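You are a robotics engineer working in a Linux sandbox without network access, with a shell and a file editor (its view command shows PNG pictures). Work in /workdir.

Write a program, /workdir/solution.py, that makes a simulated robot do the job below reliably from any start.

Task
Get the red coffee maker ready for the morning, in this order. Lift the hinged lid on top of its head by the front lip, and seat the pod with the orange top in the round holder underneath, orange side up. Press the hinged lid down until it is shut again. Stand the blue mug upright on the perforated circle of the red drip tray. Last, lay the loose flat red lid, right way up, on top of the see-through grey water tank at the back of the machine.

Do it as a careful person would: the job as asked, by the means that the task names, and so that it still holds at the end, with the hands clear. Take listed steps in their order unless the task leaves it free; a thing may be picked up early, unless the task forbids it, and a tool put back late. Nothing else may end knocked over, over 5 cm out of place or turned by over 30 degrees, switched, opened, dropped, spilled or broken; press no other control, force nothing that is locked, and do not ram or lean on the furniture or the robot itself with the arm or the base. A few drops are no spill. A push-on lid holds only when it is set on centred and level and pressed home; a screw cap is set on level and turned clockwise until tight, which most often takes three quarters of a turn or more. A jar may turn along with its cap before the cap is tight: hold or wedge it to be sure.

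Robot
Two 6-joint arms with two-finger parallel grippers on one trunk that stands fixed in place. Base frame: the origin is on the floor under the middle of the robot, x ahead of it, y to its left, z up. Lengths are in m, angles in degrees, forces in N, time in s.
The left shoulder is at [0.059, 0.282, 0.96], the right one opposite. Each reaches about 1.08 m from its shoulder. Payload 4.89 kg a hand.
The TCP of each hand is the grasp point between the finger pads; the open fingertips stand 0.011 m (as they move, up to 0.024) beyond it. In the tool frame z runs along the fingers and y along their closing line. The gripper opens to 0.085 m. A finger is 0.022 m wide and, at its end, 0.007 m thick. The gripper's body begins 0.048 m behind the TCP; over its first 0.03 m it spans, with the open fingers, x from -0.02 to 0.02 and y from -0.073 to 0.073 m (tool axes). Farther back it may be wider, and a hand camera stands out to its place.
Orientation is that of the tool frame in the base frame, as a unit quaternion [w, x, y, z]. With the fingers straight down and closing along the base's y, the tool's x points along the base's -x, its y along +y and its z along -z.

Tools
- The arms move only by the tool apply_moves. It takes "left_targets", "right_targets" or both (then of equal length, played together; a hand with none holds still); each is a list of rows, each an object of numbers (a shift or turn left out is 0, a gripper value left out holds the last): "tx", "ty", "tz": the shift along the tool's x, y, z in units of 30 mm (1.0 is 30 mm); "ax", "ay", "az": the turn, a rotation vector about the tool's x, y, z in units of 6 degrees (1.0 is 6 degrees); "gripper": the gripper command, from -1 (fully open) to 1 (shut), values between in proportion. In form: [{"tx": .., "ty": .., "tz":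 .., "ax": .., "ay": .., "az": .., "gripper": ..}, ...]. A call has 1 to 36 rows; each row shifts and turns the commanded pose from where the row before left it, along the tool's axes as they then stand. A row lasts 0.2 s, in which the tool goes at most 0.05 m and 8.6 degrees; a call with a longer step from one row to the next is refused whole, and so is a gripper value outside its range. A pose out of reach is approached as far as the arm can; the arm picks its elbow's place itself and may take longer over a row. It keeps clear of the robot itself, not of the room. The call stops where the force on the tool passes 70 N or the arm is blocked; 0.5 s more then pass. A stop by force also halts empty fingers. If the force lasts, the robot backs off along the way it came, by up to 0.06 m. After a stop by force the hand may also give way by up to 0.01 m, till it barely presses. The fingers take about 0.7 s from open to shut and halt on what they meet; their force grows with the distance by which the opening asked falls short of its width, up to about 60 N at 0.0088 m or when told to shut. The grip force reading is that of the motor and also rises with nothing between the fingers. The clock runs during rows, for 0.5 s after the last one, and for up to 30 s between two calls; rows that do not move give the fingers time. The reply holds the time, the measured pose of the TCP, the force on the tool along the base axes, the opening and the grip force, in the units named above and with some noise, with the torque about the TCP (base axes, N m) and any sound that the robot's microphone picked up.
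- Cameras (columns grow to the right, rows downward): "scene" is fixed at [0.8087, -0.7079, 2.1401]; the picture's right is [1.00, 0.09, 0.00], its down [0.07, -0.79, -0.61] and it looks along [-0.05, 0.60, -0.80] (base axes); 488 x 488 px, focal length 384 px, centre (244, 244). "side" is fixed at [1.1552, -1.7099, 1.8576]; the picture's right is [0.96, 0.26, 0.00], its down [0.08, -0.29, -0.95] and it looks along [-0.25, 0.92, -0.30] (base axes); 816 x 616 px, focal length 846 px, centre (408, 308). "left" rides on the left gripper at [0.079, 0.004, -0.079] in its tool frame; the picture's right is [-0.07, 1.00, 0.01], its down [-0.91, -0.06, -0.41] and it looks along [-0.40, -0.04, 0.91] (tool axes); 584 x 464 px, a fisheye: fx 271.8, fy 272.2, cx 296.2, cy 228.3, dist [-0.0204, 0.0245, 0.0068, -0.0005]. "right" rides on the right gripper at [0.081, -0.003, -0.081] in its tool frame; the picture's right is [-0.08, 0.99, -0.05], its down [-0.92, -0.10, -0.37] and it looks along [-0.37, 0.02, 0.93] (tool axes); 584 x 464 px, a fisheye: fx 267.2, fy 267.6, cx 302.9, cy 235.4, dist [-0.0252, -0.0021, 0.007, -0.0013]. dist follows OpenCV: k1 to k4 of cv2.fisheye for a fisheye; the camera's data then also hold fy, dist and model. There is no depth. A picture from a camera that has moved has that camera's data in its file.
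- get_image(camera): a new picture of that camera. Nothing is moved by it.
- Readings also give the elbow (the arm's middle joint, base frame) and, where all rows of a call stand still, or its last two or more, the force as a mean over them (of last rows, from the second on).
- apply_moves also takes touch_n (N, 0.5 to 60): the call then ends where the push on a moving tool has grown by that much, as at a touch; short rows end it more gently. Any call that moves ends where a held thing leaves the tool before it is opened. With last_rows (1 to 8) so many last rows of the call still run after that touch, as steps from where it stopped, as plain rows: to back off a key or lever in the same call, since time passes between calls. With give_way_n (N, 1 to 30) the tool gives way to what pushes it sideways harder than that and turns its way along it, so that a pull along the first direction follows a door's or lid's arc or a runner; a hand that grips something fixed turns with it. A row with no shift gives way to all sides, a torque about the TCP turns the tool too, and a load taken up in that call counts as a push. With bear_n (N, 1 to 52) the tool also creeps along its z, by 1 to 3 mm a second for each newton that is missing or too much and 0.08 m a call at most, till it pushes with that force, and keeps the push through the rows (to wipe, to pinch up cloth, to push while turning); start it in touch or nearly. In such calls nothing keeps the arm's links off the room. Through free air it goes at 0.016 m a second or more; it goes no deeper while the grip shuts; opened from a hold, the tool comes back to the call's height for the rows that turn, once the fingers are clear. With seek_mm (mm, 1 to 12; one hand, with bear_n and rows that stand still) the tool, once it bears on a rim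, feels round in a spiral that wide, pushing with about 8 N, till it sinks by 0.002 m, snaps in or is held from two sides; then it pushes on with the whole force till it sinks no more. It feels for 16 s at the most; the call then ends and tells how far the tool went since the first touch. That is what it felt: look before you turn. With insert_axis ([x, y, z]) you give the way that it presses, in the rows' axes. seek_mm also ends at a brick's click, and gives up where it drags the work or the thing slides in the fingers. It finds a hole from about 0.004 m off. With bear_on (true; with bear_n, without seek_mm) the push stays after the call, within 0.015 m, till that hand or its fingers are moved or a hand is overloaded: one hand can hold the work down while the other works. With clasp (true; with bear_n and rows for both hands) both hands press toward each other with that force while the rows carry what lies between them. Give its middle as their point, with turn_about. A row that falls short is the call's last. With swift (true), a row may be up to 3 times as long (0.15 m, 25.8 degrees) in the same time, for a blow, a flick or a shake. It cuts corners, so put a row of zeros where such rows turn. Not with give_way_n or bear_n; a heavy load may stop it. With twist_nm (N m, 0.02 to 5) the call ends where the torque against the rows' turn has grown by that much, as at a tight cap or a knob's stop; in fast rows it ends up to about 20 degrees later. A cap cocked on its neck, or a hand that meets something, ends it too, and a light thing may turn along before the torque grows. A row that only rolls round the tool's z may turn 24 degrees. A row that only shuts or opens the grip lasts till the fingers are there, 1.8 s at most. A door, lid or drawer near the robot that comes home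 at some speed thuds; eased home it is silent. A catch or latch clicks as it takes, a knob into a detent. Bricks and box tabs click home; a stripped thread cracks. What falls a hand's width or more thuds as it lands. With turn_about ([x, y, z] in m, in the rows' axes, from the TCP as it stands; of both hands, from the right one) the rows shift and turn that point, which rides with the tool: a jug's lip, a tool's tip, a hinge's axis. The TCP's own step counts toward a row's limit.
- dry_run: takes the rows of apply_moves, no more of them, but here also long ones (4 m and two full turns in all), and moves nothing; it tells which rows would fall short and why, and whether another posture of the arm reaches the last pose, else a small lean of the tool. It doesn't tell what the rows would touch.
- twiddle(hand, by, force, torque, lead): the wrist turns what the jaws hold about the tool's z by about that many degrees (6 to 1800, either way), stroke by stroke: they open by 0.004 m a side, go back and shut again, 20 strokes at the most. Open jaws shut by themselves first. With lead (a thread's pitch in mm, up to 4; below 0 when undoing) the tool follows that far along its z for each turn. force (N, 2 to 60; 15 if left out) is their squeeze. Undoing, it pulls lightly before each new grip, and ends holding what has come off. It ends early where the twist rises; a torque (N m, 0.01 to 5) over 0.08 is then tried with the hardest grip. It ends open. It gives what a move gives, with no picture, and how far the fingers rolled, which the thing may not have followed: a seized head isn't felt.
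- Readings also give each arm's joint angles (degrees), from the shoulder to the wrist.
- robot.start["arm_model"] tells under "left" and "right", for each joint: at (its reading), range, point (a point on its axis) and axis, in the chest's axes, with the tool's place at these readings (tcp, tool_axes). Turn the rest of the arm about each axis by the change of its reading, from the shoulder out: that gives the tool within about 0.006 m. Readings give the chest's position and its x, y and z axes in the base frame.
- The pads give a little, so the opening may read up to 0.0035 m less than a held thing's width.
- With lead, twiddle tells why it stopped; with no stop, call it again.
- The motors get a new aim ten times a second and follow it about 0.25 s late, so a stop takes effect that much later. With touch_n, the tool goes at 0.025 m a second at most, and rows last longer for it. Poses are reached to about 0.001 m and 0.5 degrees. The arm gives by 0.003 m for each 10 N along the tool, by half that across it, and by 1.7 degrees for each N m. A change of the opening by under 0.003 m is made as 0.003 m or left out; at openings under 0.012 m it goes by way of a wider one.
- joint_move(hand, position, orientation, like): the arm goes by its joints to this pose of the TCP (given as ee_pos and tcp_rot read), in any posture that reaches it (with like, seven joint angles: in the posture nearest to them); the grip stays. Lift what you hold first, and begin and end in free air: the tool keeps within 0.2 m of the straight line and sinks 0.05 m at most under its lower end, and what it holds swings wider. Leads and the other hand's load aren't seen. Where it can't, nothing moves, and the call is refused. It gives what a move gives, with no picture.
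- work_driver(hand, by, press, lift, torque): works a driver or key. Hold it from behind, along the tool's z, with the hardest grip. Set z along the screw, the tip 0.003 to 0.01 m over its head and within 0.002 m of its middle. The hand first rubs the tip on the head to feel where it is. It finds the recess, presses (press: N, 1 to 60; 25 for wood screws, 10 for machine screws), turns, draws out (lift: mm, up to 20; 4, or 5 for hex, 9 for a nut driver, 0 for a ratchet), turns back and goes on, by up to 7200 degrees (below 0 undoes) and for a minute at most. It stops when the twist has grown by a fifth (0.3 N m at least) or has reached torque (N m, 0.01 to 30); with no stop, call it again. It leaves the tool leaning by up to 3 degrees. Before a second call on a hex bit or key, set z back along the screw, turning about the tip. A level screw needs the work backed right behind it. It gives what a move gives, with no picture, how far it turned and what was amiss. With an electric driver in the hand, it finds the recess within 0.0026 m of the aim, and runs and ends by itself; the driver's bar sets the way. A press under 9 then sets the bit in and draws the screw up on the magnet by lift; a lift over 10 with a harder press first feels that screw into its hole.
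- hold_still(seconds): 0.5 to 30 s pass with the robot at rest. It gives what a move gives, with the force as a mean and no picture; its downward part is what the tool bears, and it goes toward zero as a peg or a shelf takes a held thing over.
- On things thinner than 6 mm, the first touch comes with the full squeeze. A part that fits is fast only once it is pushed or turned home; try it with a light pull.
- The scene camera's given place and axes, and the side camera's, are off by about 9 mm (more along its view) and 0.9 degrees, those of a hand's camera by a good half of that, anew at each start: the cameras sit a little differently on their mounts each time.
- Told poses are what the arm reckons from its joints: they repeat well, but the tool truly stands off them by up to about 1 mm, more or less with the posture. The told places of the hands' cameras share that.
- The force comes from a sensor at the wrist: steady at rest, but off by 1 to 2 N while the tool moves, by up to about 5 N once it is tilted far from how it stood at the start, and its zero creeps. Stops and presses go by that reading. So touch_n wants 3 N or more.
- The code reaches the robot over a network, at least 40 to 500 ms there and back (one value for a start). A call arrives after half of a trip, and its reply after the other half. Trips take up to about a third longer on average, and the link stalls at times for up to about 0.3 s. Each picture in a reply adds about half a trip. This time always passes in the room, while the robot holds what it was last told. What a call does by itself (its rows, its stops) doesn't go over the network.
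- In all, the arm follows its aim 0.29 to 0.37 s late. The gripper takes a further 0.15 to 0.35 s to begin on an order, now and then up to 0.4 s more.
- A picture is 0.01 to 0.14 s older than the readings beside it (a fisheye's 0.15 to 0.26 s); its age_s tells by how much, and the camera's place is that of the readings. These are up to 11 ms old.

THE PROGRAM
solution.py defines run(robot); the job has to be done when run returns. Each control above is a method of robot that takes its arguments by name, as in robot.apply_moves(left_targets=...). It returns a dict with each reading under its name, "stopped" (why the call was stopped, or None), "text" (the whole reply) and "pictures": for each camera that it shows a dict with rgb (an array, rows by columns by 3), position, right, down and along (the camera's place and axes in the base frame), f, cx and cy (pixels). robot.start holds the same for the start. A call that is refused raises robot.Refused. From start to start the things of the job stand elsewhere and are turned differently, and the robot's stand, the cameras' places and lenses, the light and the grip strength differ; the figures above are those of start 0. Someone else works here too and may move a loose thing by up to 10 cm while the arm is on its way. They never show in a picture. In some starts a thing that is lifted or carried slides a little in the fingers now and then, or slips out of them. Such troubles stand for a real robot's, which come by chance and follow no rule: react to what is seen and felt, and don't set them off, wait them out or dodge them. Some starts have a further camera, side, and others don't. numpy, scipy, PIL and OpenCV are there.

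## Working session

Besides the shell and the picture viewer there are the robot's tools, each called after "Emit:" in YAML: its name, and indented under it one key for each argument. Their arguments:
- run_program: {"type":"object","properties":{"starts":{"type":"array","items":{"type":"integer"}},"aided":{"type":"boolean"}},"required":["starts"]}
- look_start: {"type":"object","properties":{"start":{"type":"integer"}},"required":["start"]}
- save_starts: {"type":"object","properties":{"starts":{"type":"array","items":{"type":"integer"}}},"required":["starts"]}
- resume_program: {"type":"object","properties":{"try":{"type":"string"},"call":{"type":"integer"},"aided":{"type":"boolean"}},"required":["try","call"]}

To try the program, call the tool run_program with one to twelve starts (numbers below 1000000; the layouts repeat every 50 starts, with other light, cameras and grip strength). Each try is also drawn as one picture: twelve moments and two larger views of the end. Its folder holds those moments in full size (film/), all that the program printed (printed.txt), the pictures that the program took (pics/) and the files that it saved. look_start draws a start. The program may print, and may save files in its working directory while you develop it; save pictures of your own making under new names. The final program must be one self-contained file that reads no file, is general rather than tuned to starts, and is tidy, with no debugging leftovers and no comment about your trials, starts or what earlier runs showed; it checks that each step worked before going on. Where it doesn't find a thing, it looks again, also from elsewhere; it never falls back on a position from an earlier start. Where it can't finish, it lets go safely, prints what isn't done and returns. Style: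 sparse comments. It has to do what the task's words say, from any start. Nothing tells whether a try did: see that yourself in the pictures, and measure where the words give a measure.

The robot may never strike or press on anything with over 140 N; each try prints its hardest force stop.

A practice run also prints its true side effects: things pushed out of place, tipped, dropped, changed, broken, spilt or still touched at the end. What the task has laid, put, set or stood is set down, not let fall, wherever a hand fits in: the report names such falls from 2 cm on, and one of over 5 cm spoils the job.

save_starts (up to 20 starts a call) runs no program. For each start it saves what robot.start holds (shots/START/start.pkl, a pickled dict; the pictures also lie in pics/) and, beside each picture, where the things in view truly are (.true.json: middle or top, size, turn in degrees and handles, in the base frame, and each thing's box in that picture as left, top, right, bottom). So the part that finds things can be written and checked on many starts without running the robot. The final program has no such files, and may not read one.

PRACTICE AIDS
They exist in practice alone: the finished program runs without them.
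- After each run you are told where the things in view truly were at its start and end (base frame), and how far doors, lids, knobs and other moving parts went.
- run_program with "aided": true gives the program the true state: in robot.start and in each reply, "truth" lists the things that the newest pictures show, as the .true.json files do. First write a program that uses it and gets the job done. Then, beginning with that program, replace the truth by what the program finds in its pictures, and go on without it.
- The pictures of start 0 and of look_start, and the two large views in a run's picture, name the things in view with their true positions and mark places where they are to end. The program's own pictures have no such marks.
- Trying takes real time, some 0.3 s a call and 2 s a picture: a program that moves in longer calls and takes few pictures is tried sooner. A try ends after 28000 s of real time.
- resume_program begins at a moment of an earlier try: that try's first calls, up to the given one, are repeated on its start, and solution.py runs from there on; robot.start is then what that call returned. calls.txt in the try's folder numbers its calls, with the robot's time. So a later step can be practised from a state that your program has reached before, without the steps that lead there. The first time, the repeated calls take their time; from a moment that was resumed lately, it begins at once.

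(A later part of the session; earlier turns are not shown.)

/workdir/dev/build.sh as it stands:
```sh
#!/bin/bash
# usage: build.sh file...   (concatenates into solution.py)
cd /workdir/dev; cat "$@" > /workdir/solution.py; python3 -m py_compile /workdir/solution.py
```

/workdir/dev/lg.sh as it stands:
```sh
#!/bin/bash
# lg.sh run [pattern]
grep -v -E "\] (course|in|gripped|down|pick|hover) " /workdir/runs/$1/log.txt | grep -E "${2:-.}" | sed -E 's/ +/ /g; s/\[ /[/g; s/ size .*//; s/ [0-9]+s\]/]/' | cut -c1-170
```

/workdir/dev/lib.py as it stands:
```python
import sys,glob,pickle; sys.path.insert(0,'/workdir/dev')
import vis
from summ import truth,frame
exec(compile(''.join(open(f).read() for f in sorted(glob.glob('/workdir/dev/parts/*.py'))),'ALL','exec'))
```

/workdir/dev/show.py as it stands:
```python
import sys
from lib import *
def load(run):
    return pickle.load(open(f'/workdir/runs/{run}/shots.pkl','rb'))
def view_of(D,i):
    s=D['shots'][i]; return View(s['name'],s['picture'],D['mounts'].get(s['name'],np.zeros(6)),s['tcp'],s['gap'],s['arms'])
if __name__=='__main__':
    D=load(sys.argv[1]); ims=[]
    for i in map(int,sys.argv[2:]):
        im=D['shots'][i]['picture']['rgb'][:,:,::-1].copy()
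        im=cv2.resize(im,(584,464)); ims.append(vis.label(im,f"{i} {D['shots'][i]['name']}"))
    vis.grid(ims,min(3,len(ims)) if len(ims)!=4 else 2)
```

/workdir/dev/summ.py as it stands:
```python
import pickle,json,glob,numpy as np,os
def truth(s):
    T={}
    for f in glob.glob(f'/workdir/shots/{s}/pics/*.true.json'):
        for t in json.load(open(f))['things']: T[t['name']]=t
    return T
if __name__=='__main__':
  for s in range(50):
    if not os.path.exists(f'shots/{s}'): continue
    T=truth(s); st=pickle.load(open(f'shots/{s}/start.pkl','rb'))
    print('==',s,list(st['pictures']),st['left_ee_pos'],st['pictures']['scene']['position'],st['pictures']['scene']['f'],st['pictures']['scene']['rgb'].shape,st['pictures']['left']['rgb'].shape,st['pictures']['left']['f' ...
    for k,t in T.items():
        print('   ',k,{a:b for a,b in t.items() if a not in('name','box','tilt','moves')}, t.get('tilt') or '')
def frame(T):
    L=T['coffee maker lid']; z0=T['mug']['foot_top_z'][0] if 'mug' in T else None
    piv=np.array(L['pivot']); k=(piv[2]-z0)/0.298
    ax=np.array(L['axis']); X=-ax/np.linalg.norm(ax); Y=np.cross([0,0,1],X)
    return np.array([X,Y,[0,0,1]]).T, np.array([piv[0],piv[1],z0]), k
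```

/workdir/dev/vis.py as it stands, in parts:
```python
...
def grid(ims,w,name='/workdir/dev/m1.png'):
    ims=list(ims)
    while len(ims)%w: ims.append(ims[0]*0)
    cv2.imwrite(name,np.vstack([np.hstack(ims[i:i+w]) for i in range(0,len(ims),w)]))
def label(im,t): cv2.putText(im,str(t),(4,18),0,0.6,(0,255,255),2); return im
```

Emit:
run_program:
  starts: [90,91,92,93,94,95,96,97,98,99]

```text
start 90: the program ran to its end; ended at 419 s after 212 calls; force stops 0; side effects: none; picture: runs/036_start90/film.png
truly, at the start (base frame, m): coffee maker lid middle [0.805, 0.348, 1.189], turned to -0.0 degrees (shut 0.0, open 80.0); mild coffee pod middle [0.7, 0.068, 0.892], turned 129.0 degrees; pod holder top [0.799, 0.331, 1.126], turned -19.0 degrees; mug middle [0.751, -0.362, 0.915], turned 61.0 degrees; drip tray top [0.794, 0.31, 0.903], turned -28.0 degrees; water tank lid middle [0.891, 0.011, 0.881], turned -114.0 degrees; coffee maker water tank middle [0.876, 0.493, 1.033], turned 161.0 degrees
truly, at the end (base frame, m): coffee maker lid middle [0.804, 0.348, 1.189], turned to 0.3 degrees (shut 0.0, open 80.0); mild coffee pod middle [0.799, 0.332, 1.148], turned 134.0 degrees; pod holder top [0.799, 0.332, 1.126], turned -19.0 degrees; mug middle [0.778, 0.316, 0.949], turned 156.0 degrees; drip tray top [0.794, 0.31, 0.903], turned -28.0 degrees; water tank lid middle [0.876, 0.493, 1.145], turned -18.0 degrees; coffee maker water tank middle [0.876, 0.493, 1.033], turned 161.0 degrees
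truly, parts that move: coffee maker lid turns from 0 (shut) to 80 (open) degrees: -0 at the start, -0 to 76.3 on the way, 0.3 at the end; eight ounce brew button slides from 0 (shut) to 2 (open) mm: -0 at the start, -0 to -0 on the way, -0 at the end; six ounce brew button slides from 0 (shut) to 2 (open) mm: -0 at the start, -0 to -0 on the way, -0 at the end; coffee maker power button slides from 0 (shut) to 2 (open) mm: -0 at the start, -0 to -0 on the way, -0 at the end; tap lever turns from 0 (shut) to 55 (open) degrees: 0 at the start, 0 to 0 on the way, 0 at the end; tap spout turns from 0 (shut) to -60 (open) degrees: 0 at the start, 0 to 0 on the way, 0 at the end; drying rack link turns from 0 (shut) to 85 (open) degrees: -0 at the start, -0 to -0 on the way, -0 at the end; drying rack link turns from 0 (shut) to 85 (open) degrees: -0 at the start, -0 to -0 on the way, -0 at the end
The coffee maker is ready.

start 91: the program ran to its end; ended at 362 s after 175 calls; force stops 0; side effects: none; picture: runs/036_start91/film.png
truly, at the start (base frame, m): coffee maker lid middle [0.831, 0.264, 1.319], turned to -0.0 degrees (shut 0.0, open 80.0); mild coffee pod middle [0.684, -0.056, 1.022], turned 74.0 degrees; mug middle [0.762, -0.326, 1.051], turned -166.0 degrees; drip tray top [0.812, 0.209, 1.037], turned -21.0 degrees; water tank lid middle [0.867, -0.075, 1.01], turned 118.0 degrees; coffee maker water tank middle [0.905, 0.408, 1.163], turned 161.0 degrees; pod coffee maker middle [0.873, 0.32, 1.147], turned -19.0 degrees; coffee maker drip tray middle [0.83, 0.199, 1.018], turned -21.0 degrees; eight ounce brew button middle [0.912, 0.262, 1.161], slid to -0.0 (shut 0.0, open 0.002); six ounce brew button middle [0.912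, 0.262, 1.128], slid to -0.0 (shut 0.0, open 0.002); coffee maker power button middle [0.912, 0.262, 1.091], slid to -0.0 (shut 0.0, open 0.002)
truly, at the end (base frame, m): coffee maker lid middle [0.831, 0.264, 1.319], turned to 0.3 degrees (shut 0.0, open 80.0); mild coffee pod middle [0.823, 0.246, 1.278], turned 99.0 degrees; pod holder top [0.825, 0.247, 1.256], turned -19.0 degrees; mug middle [0.805, 0.194, 1.09], turned -114.0 degrees; drip tray top [0.812, 0.209, 1.037], turned -21.0 degrees; water tank lid middle [0.904, 0.408, 1.275], turned 161.0 degrees; coffee maker water tank middle [0.904, 0.408, 1.163], turned 161.0 degrees
truly, parts that move: coffee maker lid turns from 0 (shut) to 80 (open) degrees: -0 at the start, -0 to 76.8 on the way, 0.3 at the end; eight ounce brew button slides from 0 (shut) to 2 (open) mm: -0 at the start, -0 to -0 on the way, -0 at the end; six ounce brew button slides from 0 (shut) to 2 (open) mm: -0 at the start, -0 to -0 on the way, -0 at the end; coffee maker power button slides from 0 (shut) to 2 (open) mm: -0 at the start, -0 to -0 on the way, -0 at the end; tap lever turns from 0 (shut) to 55 (open) degrees: 0 at the start, 0 to 0 on the way, 0 at the end; tap spout turns from 0 (shut) to -60 (open) degrees: 0 at the start, 0 to 0 on the way, 0 at the end; drying rack link turns from 0 (shut) to 85 (open) degrees: -0 at the start, -0 to -0 on the way, -0 at the end
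The coffee maker is ready.

start 92: the program ran to its end; ended at 617 s after 276 calls; force stops 0; side effects: none; picture: runs/036_start92/film.png
truly, at the start (base frame, m): coffee maker lid middle [0.81, 0.235, 1.364], turned to -0.0 degrees (shut 0.0, open 80.0); mild coffee pod middle [0.693, -0.055, 1.057], turned -112.0 degrees; mug middle [0.742, -0.347, 1.088], turned 59.0 degrees; drip tray top [0.791, 0.197, 1.073], turned -39.0 degrees; water tank lid middle [0.869, -0.128, 1.046], turned 44.0 degrees; coffee maker water tank middle [0.893, 0.381, 1.203], turned 158.0 degrees; pod coffee maker middle [0.857, 0.291, 1.186], turned -22.0 degrees; coffee maker drip tray middle [0.806, 0.181, 1.054], turned -39.0 degrees; eight ounce brew button middle [0.894, 0.23, 1.201], slid to -0.0 (shut 0.0, open 0.002); six ounce brew button middle [0.894, 0.23, 1.167], slid to -0.0 (shut 0.0, open 0.002); coffee maker power button middle [0.894, 0.23, 1.128], slid to -0.0 (shut 0.0, open 0.002)
truly, at the end (base frame, m): coffee maker lid middle [0.81, 0.235, 1.364], turned to 0.3 degrees (shut 0.0, open 80.0); mild coffee pod middle [0.802, 0.219, 1.322], turned -122.0 degrees; pod holder top [0.804, 0.219, 1.299], turned -22.0 degrees; mug middle [0.772, 0.209, 1.127], turned 140.0 degrees; drip tray top [0.791, 0.197, 1.073], turned -39.0 degrees; water tank lid middle [0.894, 0.381, 1.318], turned 158.0 degrees; coffee maker water tank middle [0.893, 0.381, 1.203], turned 158.0 degrees
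truly, parts that move: coffee maker lid turns from 0 (shut) to 80 (open) degrees: -0 at the start, -0 to 76.4 on the way, 0.3 at the end; eight ounce brew button slides from 0 (shut) to 2 (open) mm: -0 at the start, -0 to -0 on the way, -0 at the end; six ounce brew button slides from 0 (shut) to 2 (open) mm: -0 at the start, -0 to -0 on the way, -0 at the end; coffee maker power button slides from 0 (shut) to 2 (open) mm: -0 at the start, -0 to -0 on the way, -0 at the end; tap lever turns from 0 (shut) to 55 (open) degrees: 0 at the start, 0 to 0 on the way, 0 at the end; tap spout turns from 0 (shut) to -60 (open) degrees: 0 at the start, 0 to 0 on the way, 0 at the end; drying rack link turns from 0 (shut) to 85 (open) degrees: -0 at the start, -0 to -0 on the way, -0 at the end; drying rack link turns from 0 (shut) to 85 (open) degrees: -0 at the start, -0 to -0 on the way, -0 at the end
The coffee maker is ready.

start 93: the program ran to its end; ended at 341 s after 182 calls; force stops 0; side effects: none; picture: runs/036_start93/film.png
truly, at the start (base frame, m): coffee maker lid middle [0.835, 0.234, 1.381], turned to -0.0 degrees (shut 0.0, open 80.0); mild coffee pod middle [0.74, -0.05, 1.077], turned -161.0 degrees; mug middle [0.652, -0.196, 1.108], turned -126.0 degrees; drip tray top [0.808, 0.184, 1.093], turned -30.0 degrees; water tank lid middle [0.887, -0.129, 1.066], turned -103.0 degrees; coffee maker water tank middle [0.917, 0.379, 1.222], turned 158.0 degrees; coffee maker drip tray middle [0.826, 0.171, 1.074], turned -30.0 degrees; pod coffee maker middle [0.881, 0.29, 1.205], turned -22.0 degrees; eight ounce brew button middle [0.918, 0.229, 1.22], slid to -0.0 (shut 0.0, open 0.002); six ounce brew button middle [0.918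, 0.229, 1.186], slid to -0.0 (shut 0.0, open 0.002); coffee maker power button middle [0.918, 0.229, 1.148], slid to -0.0 (shut 0.0, open 0.002)
truly, at the end (base frame, m): coffee maker lid middle [0.834, 0.235, 1.381], turned to 0.2 degrees (shut 0.0, open 80.0); mild coffee pod middle [0.826, 0.22, 1.339], turned -113.0 degrees; pod holder top [0.827, 0.219, 1.317], turned -22.0 degrees; mug middle [0.802, 0.167, 1.149], turned -118.0 degrees; drip tray top [0.809, 0.184, 1.093], turned -30.0 degrees; water tank lid middle [0.919, 0.378, 1.336], turned -22.0 degrees; coffee maker water tank middle [0.917, 0.379, 1.222], turned 158.0 degrees
truly, parts that move: coffee maker lid turns from 0 (shut) to 80 (open) degrees: -0 at the start, -0 to 76 on the way, 0.2 at the end; eight ounce brew button slides from 0 (shut) to 2 (open) mm: -0 at the start, -0 to -0 on the way, -0 at the end; six ounce brew button slides from 0 (shut) to 2 (open) mm: -0 at the start, -0 to -0 on the way, -0 at the end; coffee maker power button slides from 0 (shut) to 2 (open) mm: -0 at the start, -0 to -0 on the way, -0 at the end; tap lever turns from 0 (shut) to 55 (open) degrees: 0 at the start, 0 to 0 on the way, 0 at the end; tap spout turns from 0 (shut) to -60 (open) degrees: 0 at the start, 0 to 0 on the way, 0 at the end; drying rack link turns from 0 (shut) to 85 (open) degrees: -0 at the start, -0 to -0 on the way, -0 at the end; drying rack link turns from 0 (shut) to 85 (open) degrees: -0 at the start, -0 to -0 on the way, -0 at the end
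The coffee maker is ready.

start 94: the program ran to its end; ended at 370 s after 193 calls; force stops 0; side effects: none; picture: runs/036_start94/film.png
truly, at the start (base frame, m): coffee maker lid middle [0.847, 0.229, 1.349], turned to -0.0 degrees (shut 0.0, open 80.0); mild coffee pod middle [0.679, -0.089, 1.044], turned -173.0 degrees; mug middle [0.626, -0.228, 1.074], turned 149.0 degrees; drip tray top [0.823, 0.186, 1.059], turned -31.0 degrees; water tank lid middle [0.872, -0.127, 1.032], turned -115.0 degrees; coffee maker water tank middle [0.943, 0.361, 1.189], turned 152.0 degrees; pod coffee maker middle [0.898, 0.279, 1.172], turned -28.0 degrees; coffee maker drip tray middle [0.84, 0.173, 1.04], turned -31.0 degrees; eight ounce brew button middle [0.929, 0.215, 1.187], slid to -0.0 (shut 0.0, open 0.002); six ounce brew button middle [0.929, 0.215, 1.153], slid to -0.0 (shut 0.0, open 0.002); coffee maker power button middle [0.929, 0.215, 1.114], slid to -0.0 (shut 0.0, open 0.002)
truly, at the end (base frame, m): coffee maker lid middle [0.847, 0.229, 1.349], turned to 0.3 degrees (shut 0.0, open 80.0); mild coffee pod middle [0.837, 0.211, 1.307], turned -143.0 degrees; pod holder top [0.838, 0.213, 1.284], turned -28.0 degrees; mug middle [0.805, 0.182, 1.114], turned -177.0 degrees; drip tray top [0.823, 0.186, 1.059], turned -31.0 degrees; water tank lid middle [0.944, 0.363, 1.304], turned -28.0 degrees; coffee maker water tank middle [0.943, 0.361, 1.189], turned 152.0 degrees
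truly, parts that move: coffee maker lid turns from 0 (shut) to 80 (open) degrees: -0 at the start, -0 to 76.5 on the way, 0.3 at the end; eight ounce brew button slides from 0 (shut) to 2 (open) mm: -0 at the start, -0 to -0 on the way, -0 at the end; six ounce brew button slides from 0 (shut) to 2 (open) mm: -0 at the start, -0 to -0 on the way, -0 at the end; coffee maker power button slides from 0 (shut) to 2 (open) mm: -0 at the start, -0 to -0 on the way, -0 at the end; tap lever turns from 0 (shut) to 55 (open) degrees: 0 at the start, 0 to 0 on the way, 0 at the end; tap spout turns from 0 (shut) to -60 (open) degrees: 0 at the start, 0 to 0 on the way, 0 at the end; solenoid valve slides from 0 (shut) to 4 (open) mm: -0 at the start, -0 to -0 on the way, -0 at the end; drying rack link turns from 0 (shut) to 85 (open) degrees: -0 at the start, -0 to -0 on the way, 0 at the end
The coffee maker is ready.

start 95: the program ran to its end; ended at 372 s after 176 calls; force stops 0; side effects: none; picture: runs/036_start95/film.png
truly, at the start (base frame, m): coffee maker lid middle [0.832, 0.176, 1.194], turned to -0.0 degrees (shut 0.0, open 80.0); mild coffee pod middle [0.713, -0.113, 0.902], turned 178.0 degrees; mug middle [0.615, -0.266, 0.926], turned 128.0 degrees; drip tray top [0.807, 0.114, 0.913], turned -8.0 degrees; water tank lid middle [0.866, -0.153, 0.891], turned 100.0 degrees; coffee maker water tank middle [0.916, 0.312, 1.041], turned 156.0 degrees
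truly, at the end (base frame, m): coffee maker lid middle [0.831, 0.176, 1.195], turned to 0.3 degrees (shut 0.0, open 80.0); mild coffee pod middle [0.824, 0.162, 1.154], turned -165.0 degrees; pod holder top [0.824, 0.16, 1.132], turned -24.0 degrees; mug middle [0.79, 0.115, 0.96], turned -179.0 degrees; drip tray top [0.807, 0.114, 0.913], turned -8.0 degrees; water tank lid middle [0.916, 0.311, 1.151], turned 156.0 degrees; coffee maker water tank middle [0.916, 0.311, 1.041], turned 156.0 degrees
truly, parts that move: coffee maker lid turns from 0 (shut) to 80 (open) degrees: -0 at the start, -0 to 76.8 on the way, 0.3 at the end; eight ounce brew button slides from 0 (shut) to 2 (open) mm: -0 at the start, -0 to -0 on the way, -0 at the end; six ounce brew button slides from 0 (shut) to 2 (open) mm: -0 at the start, -0 to -0 on the way, -0 at the end; coffee maker power button slides from 0 (shut) to 2 (open) mm: -0 at the start, -0 to -0 on the way, -0 at the end; tap lever turns from 0 (shut) to 55 (open) degrees: 0 at the start, 0 to 0 on the way, 0 at the end; tap spout turns from 0 (shut) to -60 (open) degrees: 0 at the start, 0 to 0 on the way, 0 at the end; drying rack link turns from 0 (shut) to 85 (open) degrees: -0 at the start, -0 to -0 on the way, -0 at the end; drying rack link turns from 0 (shut) to 85 (open) degrees: -0 at the start, -0 to -0 on the way, -0 at the end
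The coffee maker is ready.

start 96: the program ran to its end; ended at 353 s after 179 calls; force stops 0; side effects: none; picture: runs/036_start96/film.png
truly, at the start (base frame, m): coffee maker lid middle [0.858, 0.156, 1.111], turned to -0.0 degrees (shut 0.0, open 80.0); mild coffee pod middle [0.703, -0.15, 0.837], turned -19.0 degrees; pod holder top [0.85, 0.142, 1.052], turned -29.0 degrees; mug middle [0.637, -0.432, 0.859], turned -56.0 degrees; drip tray top [0.83, 0.125, 0.847], turned -20.0 degrees; water tank lid middle [0.865, -0.264, 0.827], turned 114.0 degrees; coffee maker water tank middle [0.946, 0.277, 0.967], turned 151.0 degrees
truly, at the end (base frame, m): coffee maker lid middle [0.857, 0.157, 1.111], turned to 0.3 degrees (shut 0.0, open 80.0); mild coffee pod middle [0.847, 0.142, 1.073], turned 9.0 degrees; pod holder top [0.849, 0.143, 1.052], turned -29.0 degrees; mug middle [0.833, 0.109, 0.89], turned -83.0 degrees; drip tray top [0.83, 0.125, 0.847], turned -20.0 degrees; water tank lid middle [0.946, 0.277, 1.07], turned 151.0 degrees; coffee maker water tank middle [0.946, 0.277, 0.967], turned 151.0 degrees
truly, parts that move: coffee maker lid turns from 0 (shut) to 80 (open) degrees: -0 at the start, -0 to 76.7 on the way, 0.3 at the end; eight ounce brew button slides from 0 (shut) to 2 (open) mm: -0 at the start, -0 to -0 on the way, -0 at the end; six ounce brew button slides from 0 (shut) to 2 (open) mm: -0 at the start, -0 to -0 on the way, -0 at the end; coffee maker power button slides from 0 (shut) to 2 (open) mm: -0 at the start, -0 to -0 on the way, -0 at the end; tap lever turns from 0 (shut) to 55 (open) degrees: 0 at the start, 0 to 0 on the way, 0 at the end; tap spout turns from 0 (shut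) to -60 (open) degrees: 0 at the start, 0 to 0 on the way, 0 at the end; drying rack link turns from 0 (shut) to 85 (open) degrees: 0 at the start, 0 to 0 on the way, -0 at the end; drying rack link turns from 0 (shut) to 85 (open) degrees: 0 at the start, 0 to 0 on the way, 0 at the end
The coffee maker is ready.

start 97: the program ran to its end; ended at 385 s after 204 calls; force stops 0; side effects: mug tipped; mug was let fall 3 cm into its place; picture: runs/036_start97/film.png
truly, at the start (base frame, m): coffee maker lid middle [0.832, 0.097, 1.305], turned to -0.0 degrees (shut 0.0, open 80.0); mild coffee pod middle [0.718, -0.163, 1.008], turned -30.0 degrees; mug middle [0.564, -0.33, 1.036], turned 110.0 degrees; drip tray top [0.803, 0.062, 1.022], turned -33.0 degrees; water tank lid middle [0.807, -0.28, 0.996], turned 170.0 degrees; coffee maker water tank middle [0.933, 0.224, 1.149], turned 149.0 degrees; pod coffee maker middle [0.885, 0.143, 1.133], turned -31.0 degrees; coffee maker drip tray middle [0.819, 0.048, 1.004], turned -33.0 degrees
truly, at the end (base frame, m): coffee maker lid middle [0.831, 0.097, 1.306], turned to 0.3 degrees (shut 0.0, open 80.0); mild coffee pod middle [0.824, 0.083, 1.264], turned -4.0 degrees; mug middle [0.635, 0.069, 1.017], turned 0.0 degrees; drip tray top [0.819, 0.075, 1.022], turned -31.0 degrees; water tank lid middle [0.807, -0.28, 0.996], turned 170.0 degrees; coffee maker water tank middle [0.933, 0.224, 1.149], turned 149.0 degrees
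truly, parts that move: coffee maker lid turns from 0 (shut) to 80 (open) degrees: -0 at the start, -0 to 76.5 on the way, 0.3 at the end; eight ounce brew button slides from 0 (shut) to 2 (open) mm: -0 at the start, -0 to -0 on the way, -0 at the end; six ounce brew button slides from 0 (shut) to 2 (open) mm: -0 at the start, -0 to -0 on the way, -0 at the end; coffee maker power button slides from 0 (shut) to 2 (open) mm: -0 at the start, -0 to -0 on the way, -0 at the end; tap lever turns from 0 (shut) to 55 (open) degrees: 0 at the start, 0 to 0 on the way, 0 at the end; tap spout turns from 0 (shut) to -60 (open) degrees: 0 at the start, 0 to 0 on the way, 0 at the end
Could not stand the mug on the tray: the mug is nowhere to be seen
Could not stand the mug on the tray: the mug is nowhere to be seen
Could not stand the mug on the tray: the mug is nowhere to be seen
Not done: stand the mug on the tray, lay the lid on the tank

start 98: the program ran to its end; ended at 383 s after 193 calls; force stops 0; side effects: none; picture: runs/036_start98/film.png
truly, at the start (base frame, m): coffee maker lid middle [0.846, 0.269, 1.136], turned to -0.0 degrees (shut 0.0, open 80.0); mild coffee pod middle [0.768, 0.024, 0.862], turned -97.0 degrees; pod holder top [0.84, 0.254, 1.078], turned -21.0 degrees; mug middle [0.745, -0.409, 0.885], turned -149.0 degrees; drip tray top [0.829, 0.234, 0.872], turned -34.0 degrees; water tank lid middle [0.922, -0.031, 0.851], turned 53.0 degrees; coffee maker water tank middle [0.918, 0.4, 0.992], turned 157.0 degrees
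truly, at the end (base frame, m): coffee maker lid middle [0.845, 0.269, 1.136], turned to 0.2 degrees (shut 0.0, open 80.0); mild coffee pod middle [0.839, 0.253, 1.098], turned -104.0 degrees; pod holder top [0.839, 0.254, 1.078], turned -22.0 degrees; mug middle [0.823, 0.221, 0.917], turned -116.0 degrees; drip tray top [0.829, 0.234, 0.872], turned -34.0 degrees; water tank lid middle [0.918, 0.4, 1.095], turned 159.0 degrees; coffee maker water tank middle [0.918, 0.4, 0.992], turned 156.0 degrees
truly, parts that move: coffee maker lid turns from 0 (shut) to 80 (open) degrees: -0 at the start, -0 to 77.1 on the way, 0.2 at the end; eight ounce brew button slides from 0 (shut) to 2 (open) mm: -0 at the start, -0 to -0 on the way, -0 at the end; six ounce brew button slides from 0 (shut) to 2 (open) mm: -0 at the start, -0 to -0 on the way, -0 at the end; coffee maker power button slides from 0 (shut) to 2 (open) mm: -0 at the start, -0 to -0 on the way, -0 at the end; tap spout turns from 0 (shut) to -60 (open) degrees: 0 at the start, 0 to 0 on the way, 0 at the end; tap lever turns from 0 (shut) to 55 (open) degrees: 0 at the start, 0 to 0 on the way, 0 at the end; drying rack link turns from 0 (shut) to 85 (open) degrees: -0 at the start, -0 to -0 on the way, -0 at the end; drying rack link turns from 0 (shut) to 85 (open) degrees: -0 at the start, -0 to -0 on the way, -0 at the end
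The coffee maker is ready.

start 99: the program ran to its end; ended at 495 s after 200 calls; force stops 0; side effects: none; picture: runs/036_start99/film.png
truly, at the start (base frame, m): coffee maker lid middle [0.837, 0.287, 1.211], turned to -0.0 degrees (shut 0.0, open 80.0); mild coffee pod middle [0.724, 0.046, 0.913], turned -101.0 degrees; mug middle [0.727, -0.401, 0.936], turned 152.0 degrees; drip tray top [0.818, 0.24, 0.923], turned -11.0 degrees; water tank lid middle [0.916, -0.036, 0.901], turned 112.0 degrees; coffee maker water tank middle [0.911, 0.432, 1.055], turned 160.0 degrees
truly, at the end (base frame, m): coffee maker lid middle [0.836, 0.288, 1.212], turned to 0.3 degrees (shut 0.0, open 80.0); mild coffee pod middle [0.83, 0.27, 1.17], turned -124.0 degrees; pod holder top [0.83, 0.271, 1.148], turned -20.0 degrees; mug middle [0.812, 0.223, 0.97], turned -113.0 degrees; drip tray top [0.818, 0.24, 0.923], turned -11.0 degrees; water tank lid middle [0.912, 0.432, 1.167], turned 160.0 degrees; coffee maker water tank middle [0.911, 0.432, 1.055], turned 160.0 degrees
truly, parts that move: coffee maker lid turns from 0 (shut) to 80 (open) degrees: -0 at the start, -0 to 76.7 on the way, 0.3 at the end; eight ounce brew button slides from 0 (shut) to 2 (open) mm: -0 at the start, -0 to -0 on the way, -0 at the end; six ounce brew button slides from 0 (shut) to 2 (open) mm: -0 at the start, -0 to -0 on the way, -0 at the end; coffee maker power button slides from 0 (shut) to 2 (open) mm: -0 at the start, -0 to -0 on the way, -0 at the end; tap lever turns from 0 (shut) to 55 (open) degrees: 0 at the start, 0 to 0 on the way, 0 at the end; tap spout turns from 0 (shut) to -60 (open) degrees: 0 at the start, 0 to 0 on the way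, 0 at the end; drying rack link turns from 0 (shut) to 85 (open) degrees: -0 at the start, -0 to -0 on the way, -0 at the end; drying rack link turns from 0 (shut) to 85 (open) degrees: -0 at the start, -0 to -0 on the way, -0 at the end
The coffee maker is ready.
```

```bash
cd /workdir; cp solution.py dev/solution_036.py; ls runs/036_start97 runs/036_start97/pics | head -30; sed -n 100,145p runs/036_start97/calls.txt | cut -c1-200
```

```text
runs/036_start97:
calls.txt
film
film.png
pics
printed.txt
solution.py

runs/036_start97/pics:
000_left.json
000_left.png
000_right.json
000_right.png
000_scene.json
000_scene.png
000_side.json
000_side.png
001_left.json
001_left.png
002_right.json
002_right.png
003_scene.json
003_scene.png
007_left.json
007_left.png
010_left.json
010_left.png
013_left.json
013_left.png
016_left.json
100 212.1 s get_image
101 216.2 s apply_moves
102 216.3 s get_image
103 218.4 s apply_moves
104 218.5 s get_image
105 220.4 s apply_moves
106 220.5 s get_image
107 223.5 s apply_moves
108 223.6 s get_image
109 226.1 s apply_moves
110 226.2 s get_image
111 231.9 s apply_moves
112 234.1 s apply_moves
113 234.2 s get_image
114 236.3 s apply_moves
115 238.7 s apply_moves
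116 238.8 s get_image
117 242.7 s apply_moves
118 242.8 s get_image
119 243.1 s get_image
120 246.2 s apply_moves
121 246.4 s get_image
122 249.1 s apply_moves
123 249.2 s get_image
124 249.5 s get_image
125 252.6 s apply_moves
126 252.8 s get_image
127 253.0 s get_image
128 256.3 s apply_moves
129 256.5 s get_image
130 259.6 s apply_moves
131 263.0 s apply_moves
132 263.1 s get_image
133 266.4 s apply_moves
134 266.6 s get_image
135 269.7 s apply_moves
136 269.8 s get_image
137 273.9 s apply_moves
138 277.9 s apply_moves
139 278.0 s get_image
140 281.5 s apply_moves
141 281.7 s get_image
142 285.3 s apply_moves
143 289.1 s apply_moves
144 289.3 s get_image
145 291.8 s apply_moves
```

View /workdir/runs/036_start97/film.png

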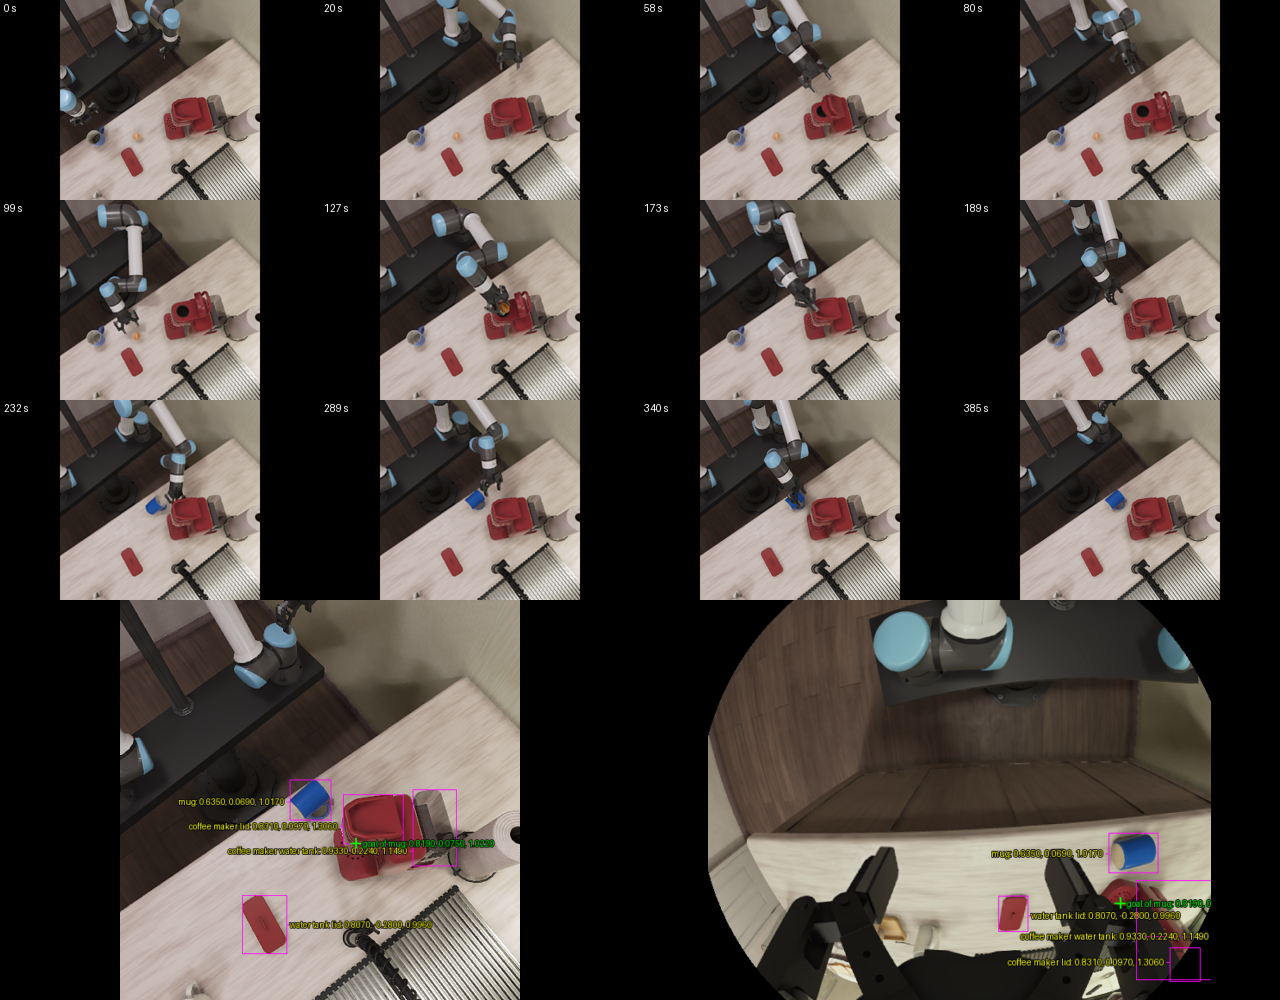

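```bash
cd /workdir/dev; cat > pv.py <<'E'
import sys,glob,cv2
from lib import *
ims=[]
for i in sys.argv[2:]:
    for f in sorted(glob.glob(f'/workdir/runs/{sys.argv[1]}/pics/{int(i):03d}_*.png')):
        ims.append(vis.label(cv2.resize(cv2.imread(f),(500,397)),f.split('/')[-1]))
vis.grid(ims,min(3,len(ims)) if len(ims)!=4 else 2)
E
python3 pv.py 036_start97 104 108 110 113 116 118
```

```text
(no output)
```

View /workdir/dev/m1.png

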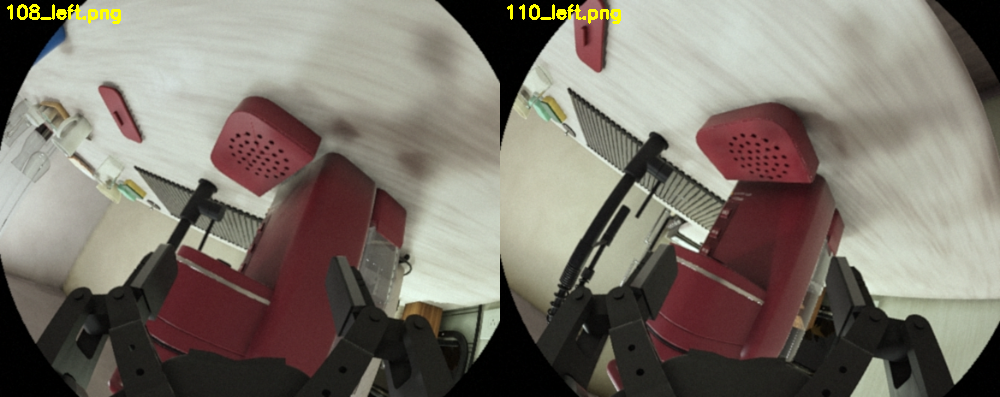

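```bash
cd /workdir/dev; cat > pv.py <<'E'
import sys,glob,cv2
from lib import *
d=f'/workdir/runs/{sys.argv[1]}'
calls=[int(l.split()[0]) for l in open(d+'/calls.txt') if 'get_image' in l]
files=[f for f in sorted(glob.glob(d+'/pics/*.png')) if '/000_' not in f]
print(len(calls),len(files))
ims=[vis.label(cv2.resize(cv2.imread(files[calls.index(int(i))]),(500,397)),i) for i in sys.argv[2:]]
vis.grid(ims,min(3,len(ims)) if len(ims)!=4 else 2)
E
python3 pv.py 036_start97 104 108 110 113 116 118; head -5 /workdir/runs/036_start97/calls.txt; tail -2 /workdir/runs/036_start97/calls.txt
```

```text
90 90
1 0.1 s get_image
2 0.3 s get_image
3 2.3 s get_image
4 6.0 s apply_moves
5 9.0 s apply_moves
203 381.1 s get_image
204 384.5 s apply_moves
```

View /workdir/dev/m1.png

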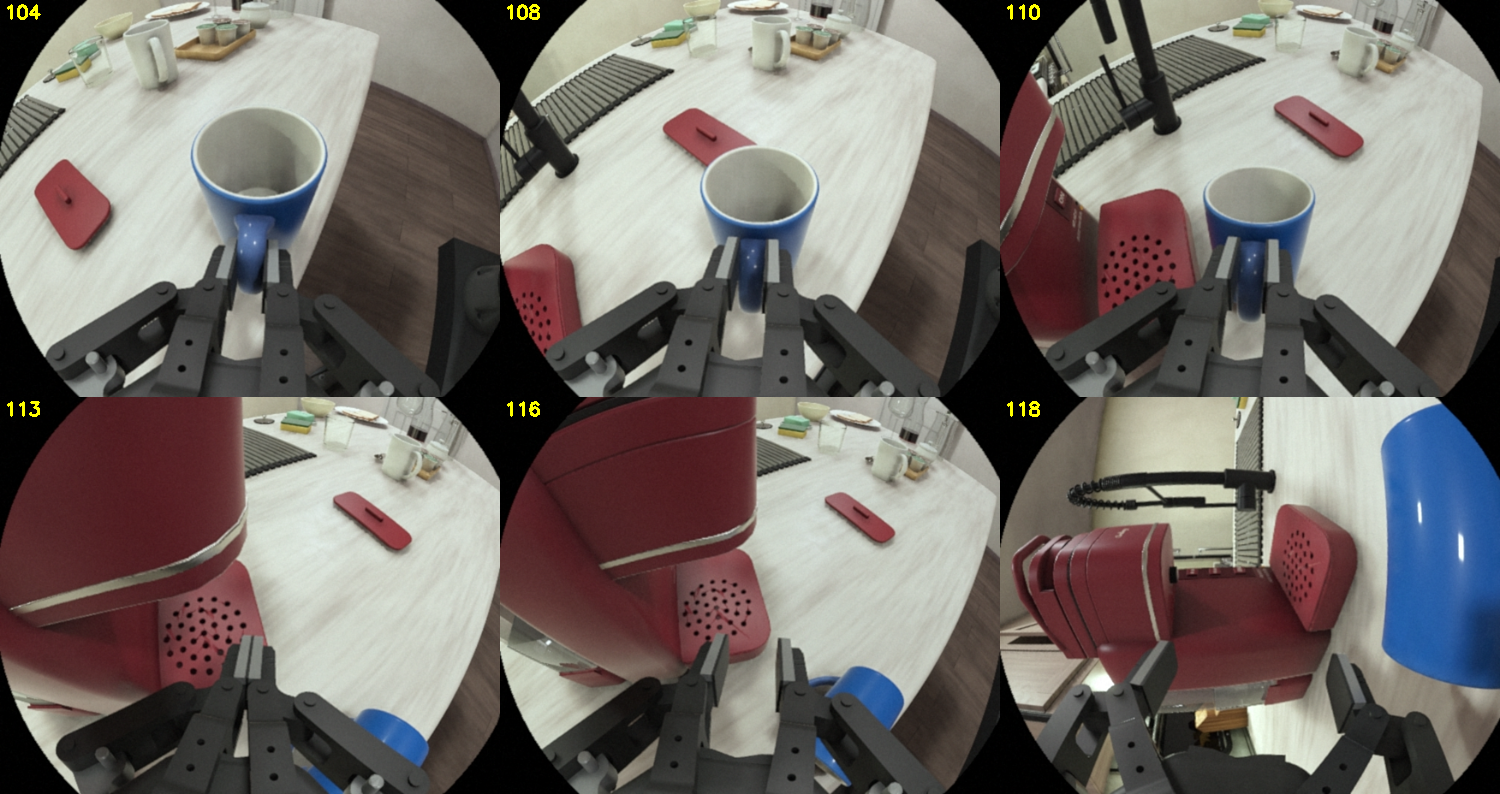

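```bash
cd /workdir/dev; ./build.sh parts/*.py x_dbg.py
```

```text
(no output)
```

Emit:
run_program:
  starts: [97,92]
  aided: true

```text
start 97: the program ran to its end; ended at 357 s after 178 calls; force stops 0; side effects: none; picture: runs/037_start97/film.png
truly, at the start (base frame, m): coffee maker lid middle [0.832, 0.097, 1.305], turned to -0.0 degrees (shut 0.0, open 80.0); mild coffee pod middle [0.718, -0.163, 1.008], turned -30.0 degrees; mug middle [0.564, -0.33, 1.036], turned 110.0 degrees; drip tray top [0.803, 0.062, 1.022], turned -33.0 degrees; water tank lid middle [0.807, -0.28, 0.996], turned 170.0 degrees; coffee maker water tank middle [0.933, 0.224, 1.149], turned 149.0 degrees; pod coffee maker middle [0.885, 0.143, 1.133], turned -31.0 degrees; coffee maker drip tray middle [0.819, 0.048, 1.004], turned -33.0 degrees
truly, at the end (base frame, m): coffee maker lid middle [0.832, 0.097, 1.306], turned to 0.3 degrees (shut 0.0, open 80.0); mild coffee pod middle [0.823, 0.081, 1.264], turned 3.0 degrees; mug middle [0.792, 0.074, 1.075], turned 134.0 degrees; drip tray top [0.803, 0.062, 1.022], turned -33.0 degrees; water tank lid middle [0.934, 0.223, 1.261], turned 150.0 degrees; coffee maker water tank middle [0.933, 0.224, 1.149], turned 149.0 degrees
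truly, parts that move: coffee maker lid turns from 0 (shut) to 80 (open) degrees: -0 at the start, -0 to 76.6 on the way, 0.3 at the end; eight ounce brew button slides from 0 (shut) to 2 (open) mm: -0 at the start, -0 to -0 on the way, -0 at the end; six ounce brew button slides from 0 (shut) to 2 (open) mm: -0 at the start, -0 to -0 on the way, -0 at the end; coffee maker power button slides from 0 (shut) to 2 (open) mm: -0 at the start, -0 to -0 on the way, -0 at the end; tap lever turns from 0 (shut) to 55 (open) degrees: 0 at the start, 0 to 0 on the way, 0 at the end; tap spout turns from 0 (shut) to -60 (open) degrees: 0 at the start, 0 to 0 on the way, 0 at the end; drying rack link turns from 0 (shut) to 85 (open) degrees: -0 at the start, -0 to -0 on the way, -0 at the end
The coffee maker is ready.

start 92: the program ran to its end; ended at 462 s after 204 calls; force stops 0; side effects: mug broken; picture: runs/037_start92/film.png
truly, at the start (base frame, m): coffee maker lid middle [0.81, 0.235, 1.364], turned to -0.0 degrees (shut 0.0, open 80.0); mild coffee pod middle [0.693, -0.055, 1.057], turned -112.0 degrees; mug middle [0.742, -0.347, 1.088], turned 59.0 degrees; drip tray top [0.791, 0.197, 1.073], turned -39.0 degrees; water tank lid middle [0.869, -0.128, 1.046], turned 44.0 degrees; coffee maker water tank middle [0.893, 0.381, 1.203], turned 158.0 degrees; pod coffee maker middle [0.857, 0.291, 1.186], turned -22.0 degrees; coffee maker drip tray middle [0.806, 0.181, 1.054], turned -39.0 degrees; eight ounce brew button middle [0.894, 0.23, 1.201], slid to -0.0 (shut 0.0, open 0.002); six ounce brew button middle [0.894, 0.23, 1.167], slid to -0.0 (shut 0.0, open 0.002); coffee maker power button middle [0.894, 0.23, 1.128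], slid to -0.0 (shut 0.0, open 0.002)
truly, at the end (base frame, m): coffee maker lid middle [0.81, 0.235, 1.364], turned to 0.3 degrees (shut 0.0, open 80.0); mild coffee pod middle [0.804, 0.219, 1.322], turned -106.0 degrees; pod holder top [0.804, 0.219, 1.299], turned -22.0 degrees; mug middle [6.149, 8.305, -60.008], turned 84.0 degrees; drip tray top [0.792, 0.198, 1.073], turned -39.0 degrees; water tank lid middle [0.869, -0.128, 1.046], turned 44.0 degrees; coffee maker water tank middle [0.893, 0.381, 1.203], turned 158.0 degrees
truly, parts that move: coffee maker lid turns from 0 (shut) to 80 (open) degrees: -0 at the start, -0 to 76.6 on the way, 0.3 at the end; eight ounce brew button slides from 0 (shut) to 2 (open) mm: -0 at the start, -0 to -0 on the way, -0 at the end; six ounce brew button slides from 0 (shut) to 2 (open) mm: -0 at the start, -0 to -0 on the way, -0 at the end; coffee maker power button slides from 0 (shut) to 2 (open) mm: -0 at the start, -0 to -0 on the way, -0 at the end; tap lever turns from 0 (shut) to 55 (open) degrees: 0 at the start, 0 to 0 on the way, 0 at the end; tap spout turns from 0 (shut) to -60 (open) degrees: 0 at the start, 0 to 0 on the way, 0 at the end
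Could not stand the mug on the tray: the mug is nowhere to be seen
Could not stand the mug on the tray: the mug is nowhere to be seen
Could not stand the mug on the tray: the mug is nowhere to be seen
Not done: stand the mug on the tray, lay the lid on the tank
```

```bash
cd /workdir/dev; python3 brief.py 037; ./lg.sh 037_start97 "mug|STOP|SOUND|carry" | head -30
```

```text
92: S0.62[0.3 -0.4 0.3] |pod 3.0 L 45.0 I0.72[-1.1 -0.9 -1.4] 0.5/0 P-1.6 |mug 1.2 R via 20.0 slid4 |mug 1.1 L 55.0 slid20 slid29 slid41 [131 p51] STOP the held thing left the tool slid61923 [135 p52] TROUBLE the mug is not in the hand I0.00[0. 0. 0.] 0.0/116 [204 p88] FINAL lid 0.3 mug 9699.3/116 tank 509.6/0 yaw 0.2
97: S0.58[-0.1 -1.1 0.4] |pod 4.0 L 45.0 I0.77[1.5 -0.3 -0.5] 2.9/0 P13.3 |mug 1.6 L 55.0 I0.68[-0.1 0.4 2.6] 0.7/0 |lid 0.7 R via 0.0 |lid 1.7 L 43.0 I0.88[0.5 0.1 1.6] 0.5/0 [178 p69] FINAL lid 0.3 mug 3.8/0 tank 1.4/0 yaw 0.0
[78 p26] SOUND heard: click
[97 p36] located fit 0.59/202 mug err [-1.2 1.5 1.6] yaw -1.6 lean 0.0/0
[97 p36] plan mug 1.6 left False 55.0 0.0125
[104 p39] hold fit 0.45/128 [0.3 -0. 0.3 0. 0.1 0. ] 0.0144 mug err [-0.6 1.5 2.1] yaw -0.5 lean 0.1/0
[106 p40] hold fit 0.48/138 [0.1 -0. 0.5 0.2 0.7 0.3] 0.0144 mug err [-0.7 1. 3. ] yaw -0.2 lean 0.8/0
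[108 p41] hold fit 0.47/135 [0.3 -0. 0.6 -0.2 0.2 0.2] 0.0144 mug err [-1.6 1.8 2.6] yaw 0.2 lean 0.1/0
[110 p42] hold fit 0.44/128 [0.6 -0.1 1.4 -0.3 -0.1 0.3] 0.0144 mug err [-1.9 1.9 2.6] yaw -0.2 lean 0.1/0
[112 p43] hold fit 0.70/103 [0.7 -0. 1.5 -0.2 0.1 0.2] 0.0144 mug err [-1.7 1.6 3.3] yaw 0.1 lean 0.1/0
[115 p43] lowered TOUCH [1. -0.1 -0.4] [0.3 -0. 4.8] mug err [-1.8 1.5 2.9] yaw 0.1 lean 0.2/0
[120 p45] inspect fit 0.68/233 [-0.1 0.4 2.6] mug err [-1.5 1.7 1. ] yaw -2.0 lean 0.7/0
[178 p69] FINAL lid 0.3 mug 3.8/0 tank 1.4/0 yaw 0.0
```

```bash
cd /workdir/dev; grep -E "^\[(9[0-9]|1[0-3][0-9]) " /workdir/runs/037_start92/log.txt | sed -E 's/ +/ /g; s/\[ /[/g; s/ size \[[^]]*\]//' | cut -c1-200; python3 show.py 037_start92 47 48 49 50 51 52
```

```text
[93 p35 228s] located fit 0.60/197 mug err [-0.2 -0.1 1.1] yaw -0.2 lean 0.0/0
[93 p35 228s] plan mug 1.2 right True 20.0 0.011
[95 p36 238s] hover fit 0.58/124 [0.0007 0.6128]
[95 p36 238s] pick mug err [0.5 0.2 1.1] yaw -0.2 lean 0.0/0
[96 p36 243s] down [-0.1 0.3 -0.2] [0.0005 0.1738]
[97 p37 243s] hover fit 0.60/137 [0.0005 0.6254]
[98 p37 246s] gripped 0.0073 39.7 [-0.5 0.5 -0.2]
[99 p38 246s] hold fit 0.61/123 [-0.3 3.2 1.1 0. 0.4 0.7] 0.0073 mug err [0.1 0.4 2.3] yaw 2.1 lean 0.3/0
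[101 p39 249s] hold fit 0.67/137 [-0.4 0.1 1.4 -0.1 -0.7 1. ] 0.0073 mug err [0.3 -1. 4.6] yaw 3.1 lean 0.5/0
[104 p40 259s] hold fit 0.66/132 [-0.2 0.1 0.6 -0.4 -4.2 0.4] 0.0067 SLID 4.3 mug err [0.4 -1.2 4.2] yaw 3.2 lean 3.5/3
[107 p40 266s] lowered TOUCH [-0.6 0. -2.8] [0.1 0.5 3. ] mug err [0.4 -0.1 4.2] yaw 4.2 lean 0.0/0
[117 p45 283s] located fit 0.59/193 mug err [-1. 0.9 1.2] yaw -0.3 lean 0.0/0
[117 p45 283s] plan mug 1.1 left False 55.0 0.0125
[120 p46 295s] hover fit 0.49/114 [0.0015 0.8337]
[120 p46 295s] pick mug err [0.1 2. 1.2] yaw -0.3 lean 0.0/0
[121 p46 300s] down [-0.7 0.1 0.7] [0.0006 0.3134]
[122 p47 300s] hover fit 0.44/141 [0.0006 1.5355]
[123 p47 303s] gripped 0.0148 39.8 [-1.1 0.2 1.2]
[124 p48 303s] hold fit 0.46/140 [0.2 -0. 0.8 0. 0.1 0.4] 0.0148 mug err [0.3 2.2 2. ] yaw 1.1 lean 0.1/0
[126 p49 305s] hold fit 0.14/53 [-0.6 -0.1 -0.6 1.9 19.5 0.7] 0.0151 SLID 20.5 mug err [-0.6 -6.1 37.7] yaw 1.1 lean 19.9/0
[128 p50 309s] hold fit 0.14/53 [-1.4 -0.1 1. 1.8 20.2 0.4] 0.0151 SLID 29.3 mug err [5.2 -13.7 47.2] yaw 1.1 lean 20.3/11
[130 p51 312s] hold fit 0.19/74 [1.3 -0.2 -1.9 0.9 13.2 1.4] 0.0151 SLID 41.3 mug err [16.2 -15.8 45.8] yaw 2.1 lean 13.5/25
[131 p51 317s] STOP stopped in row 15 (left hand): the held thing left the tool; the commanded pose is now the measured one
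[132 p51 319s] SOUND heard: crash
[133 p52 319s] hold fit 0.00/0 [0. 0. 0. 0. 0. 0.] 0.0 SLID 61922.6 mug err [-5394.2 -8164.6 61146.8] yaw 56.0 lean 13.2/116
[135 p52 324s] TROUBLE the mug is not in the hand
[138 p54 329s] inspect fit 0.00/0 [0. 0. 0.] mug err [-5373.8 -8095.1 61135.3] yaw 57.2 lean 0.0/116
```

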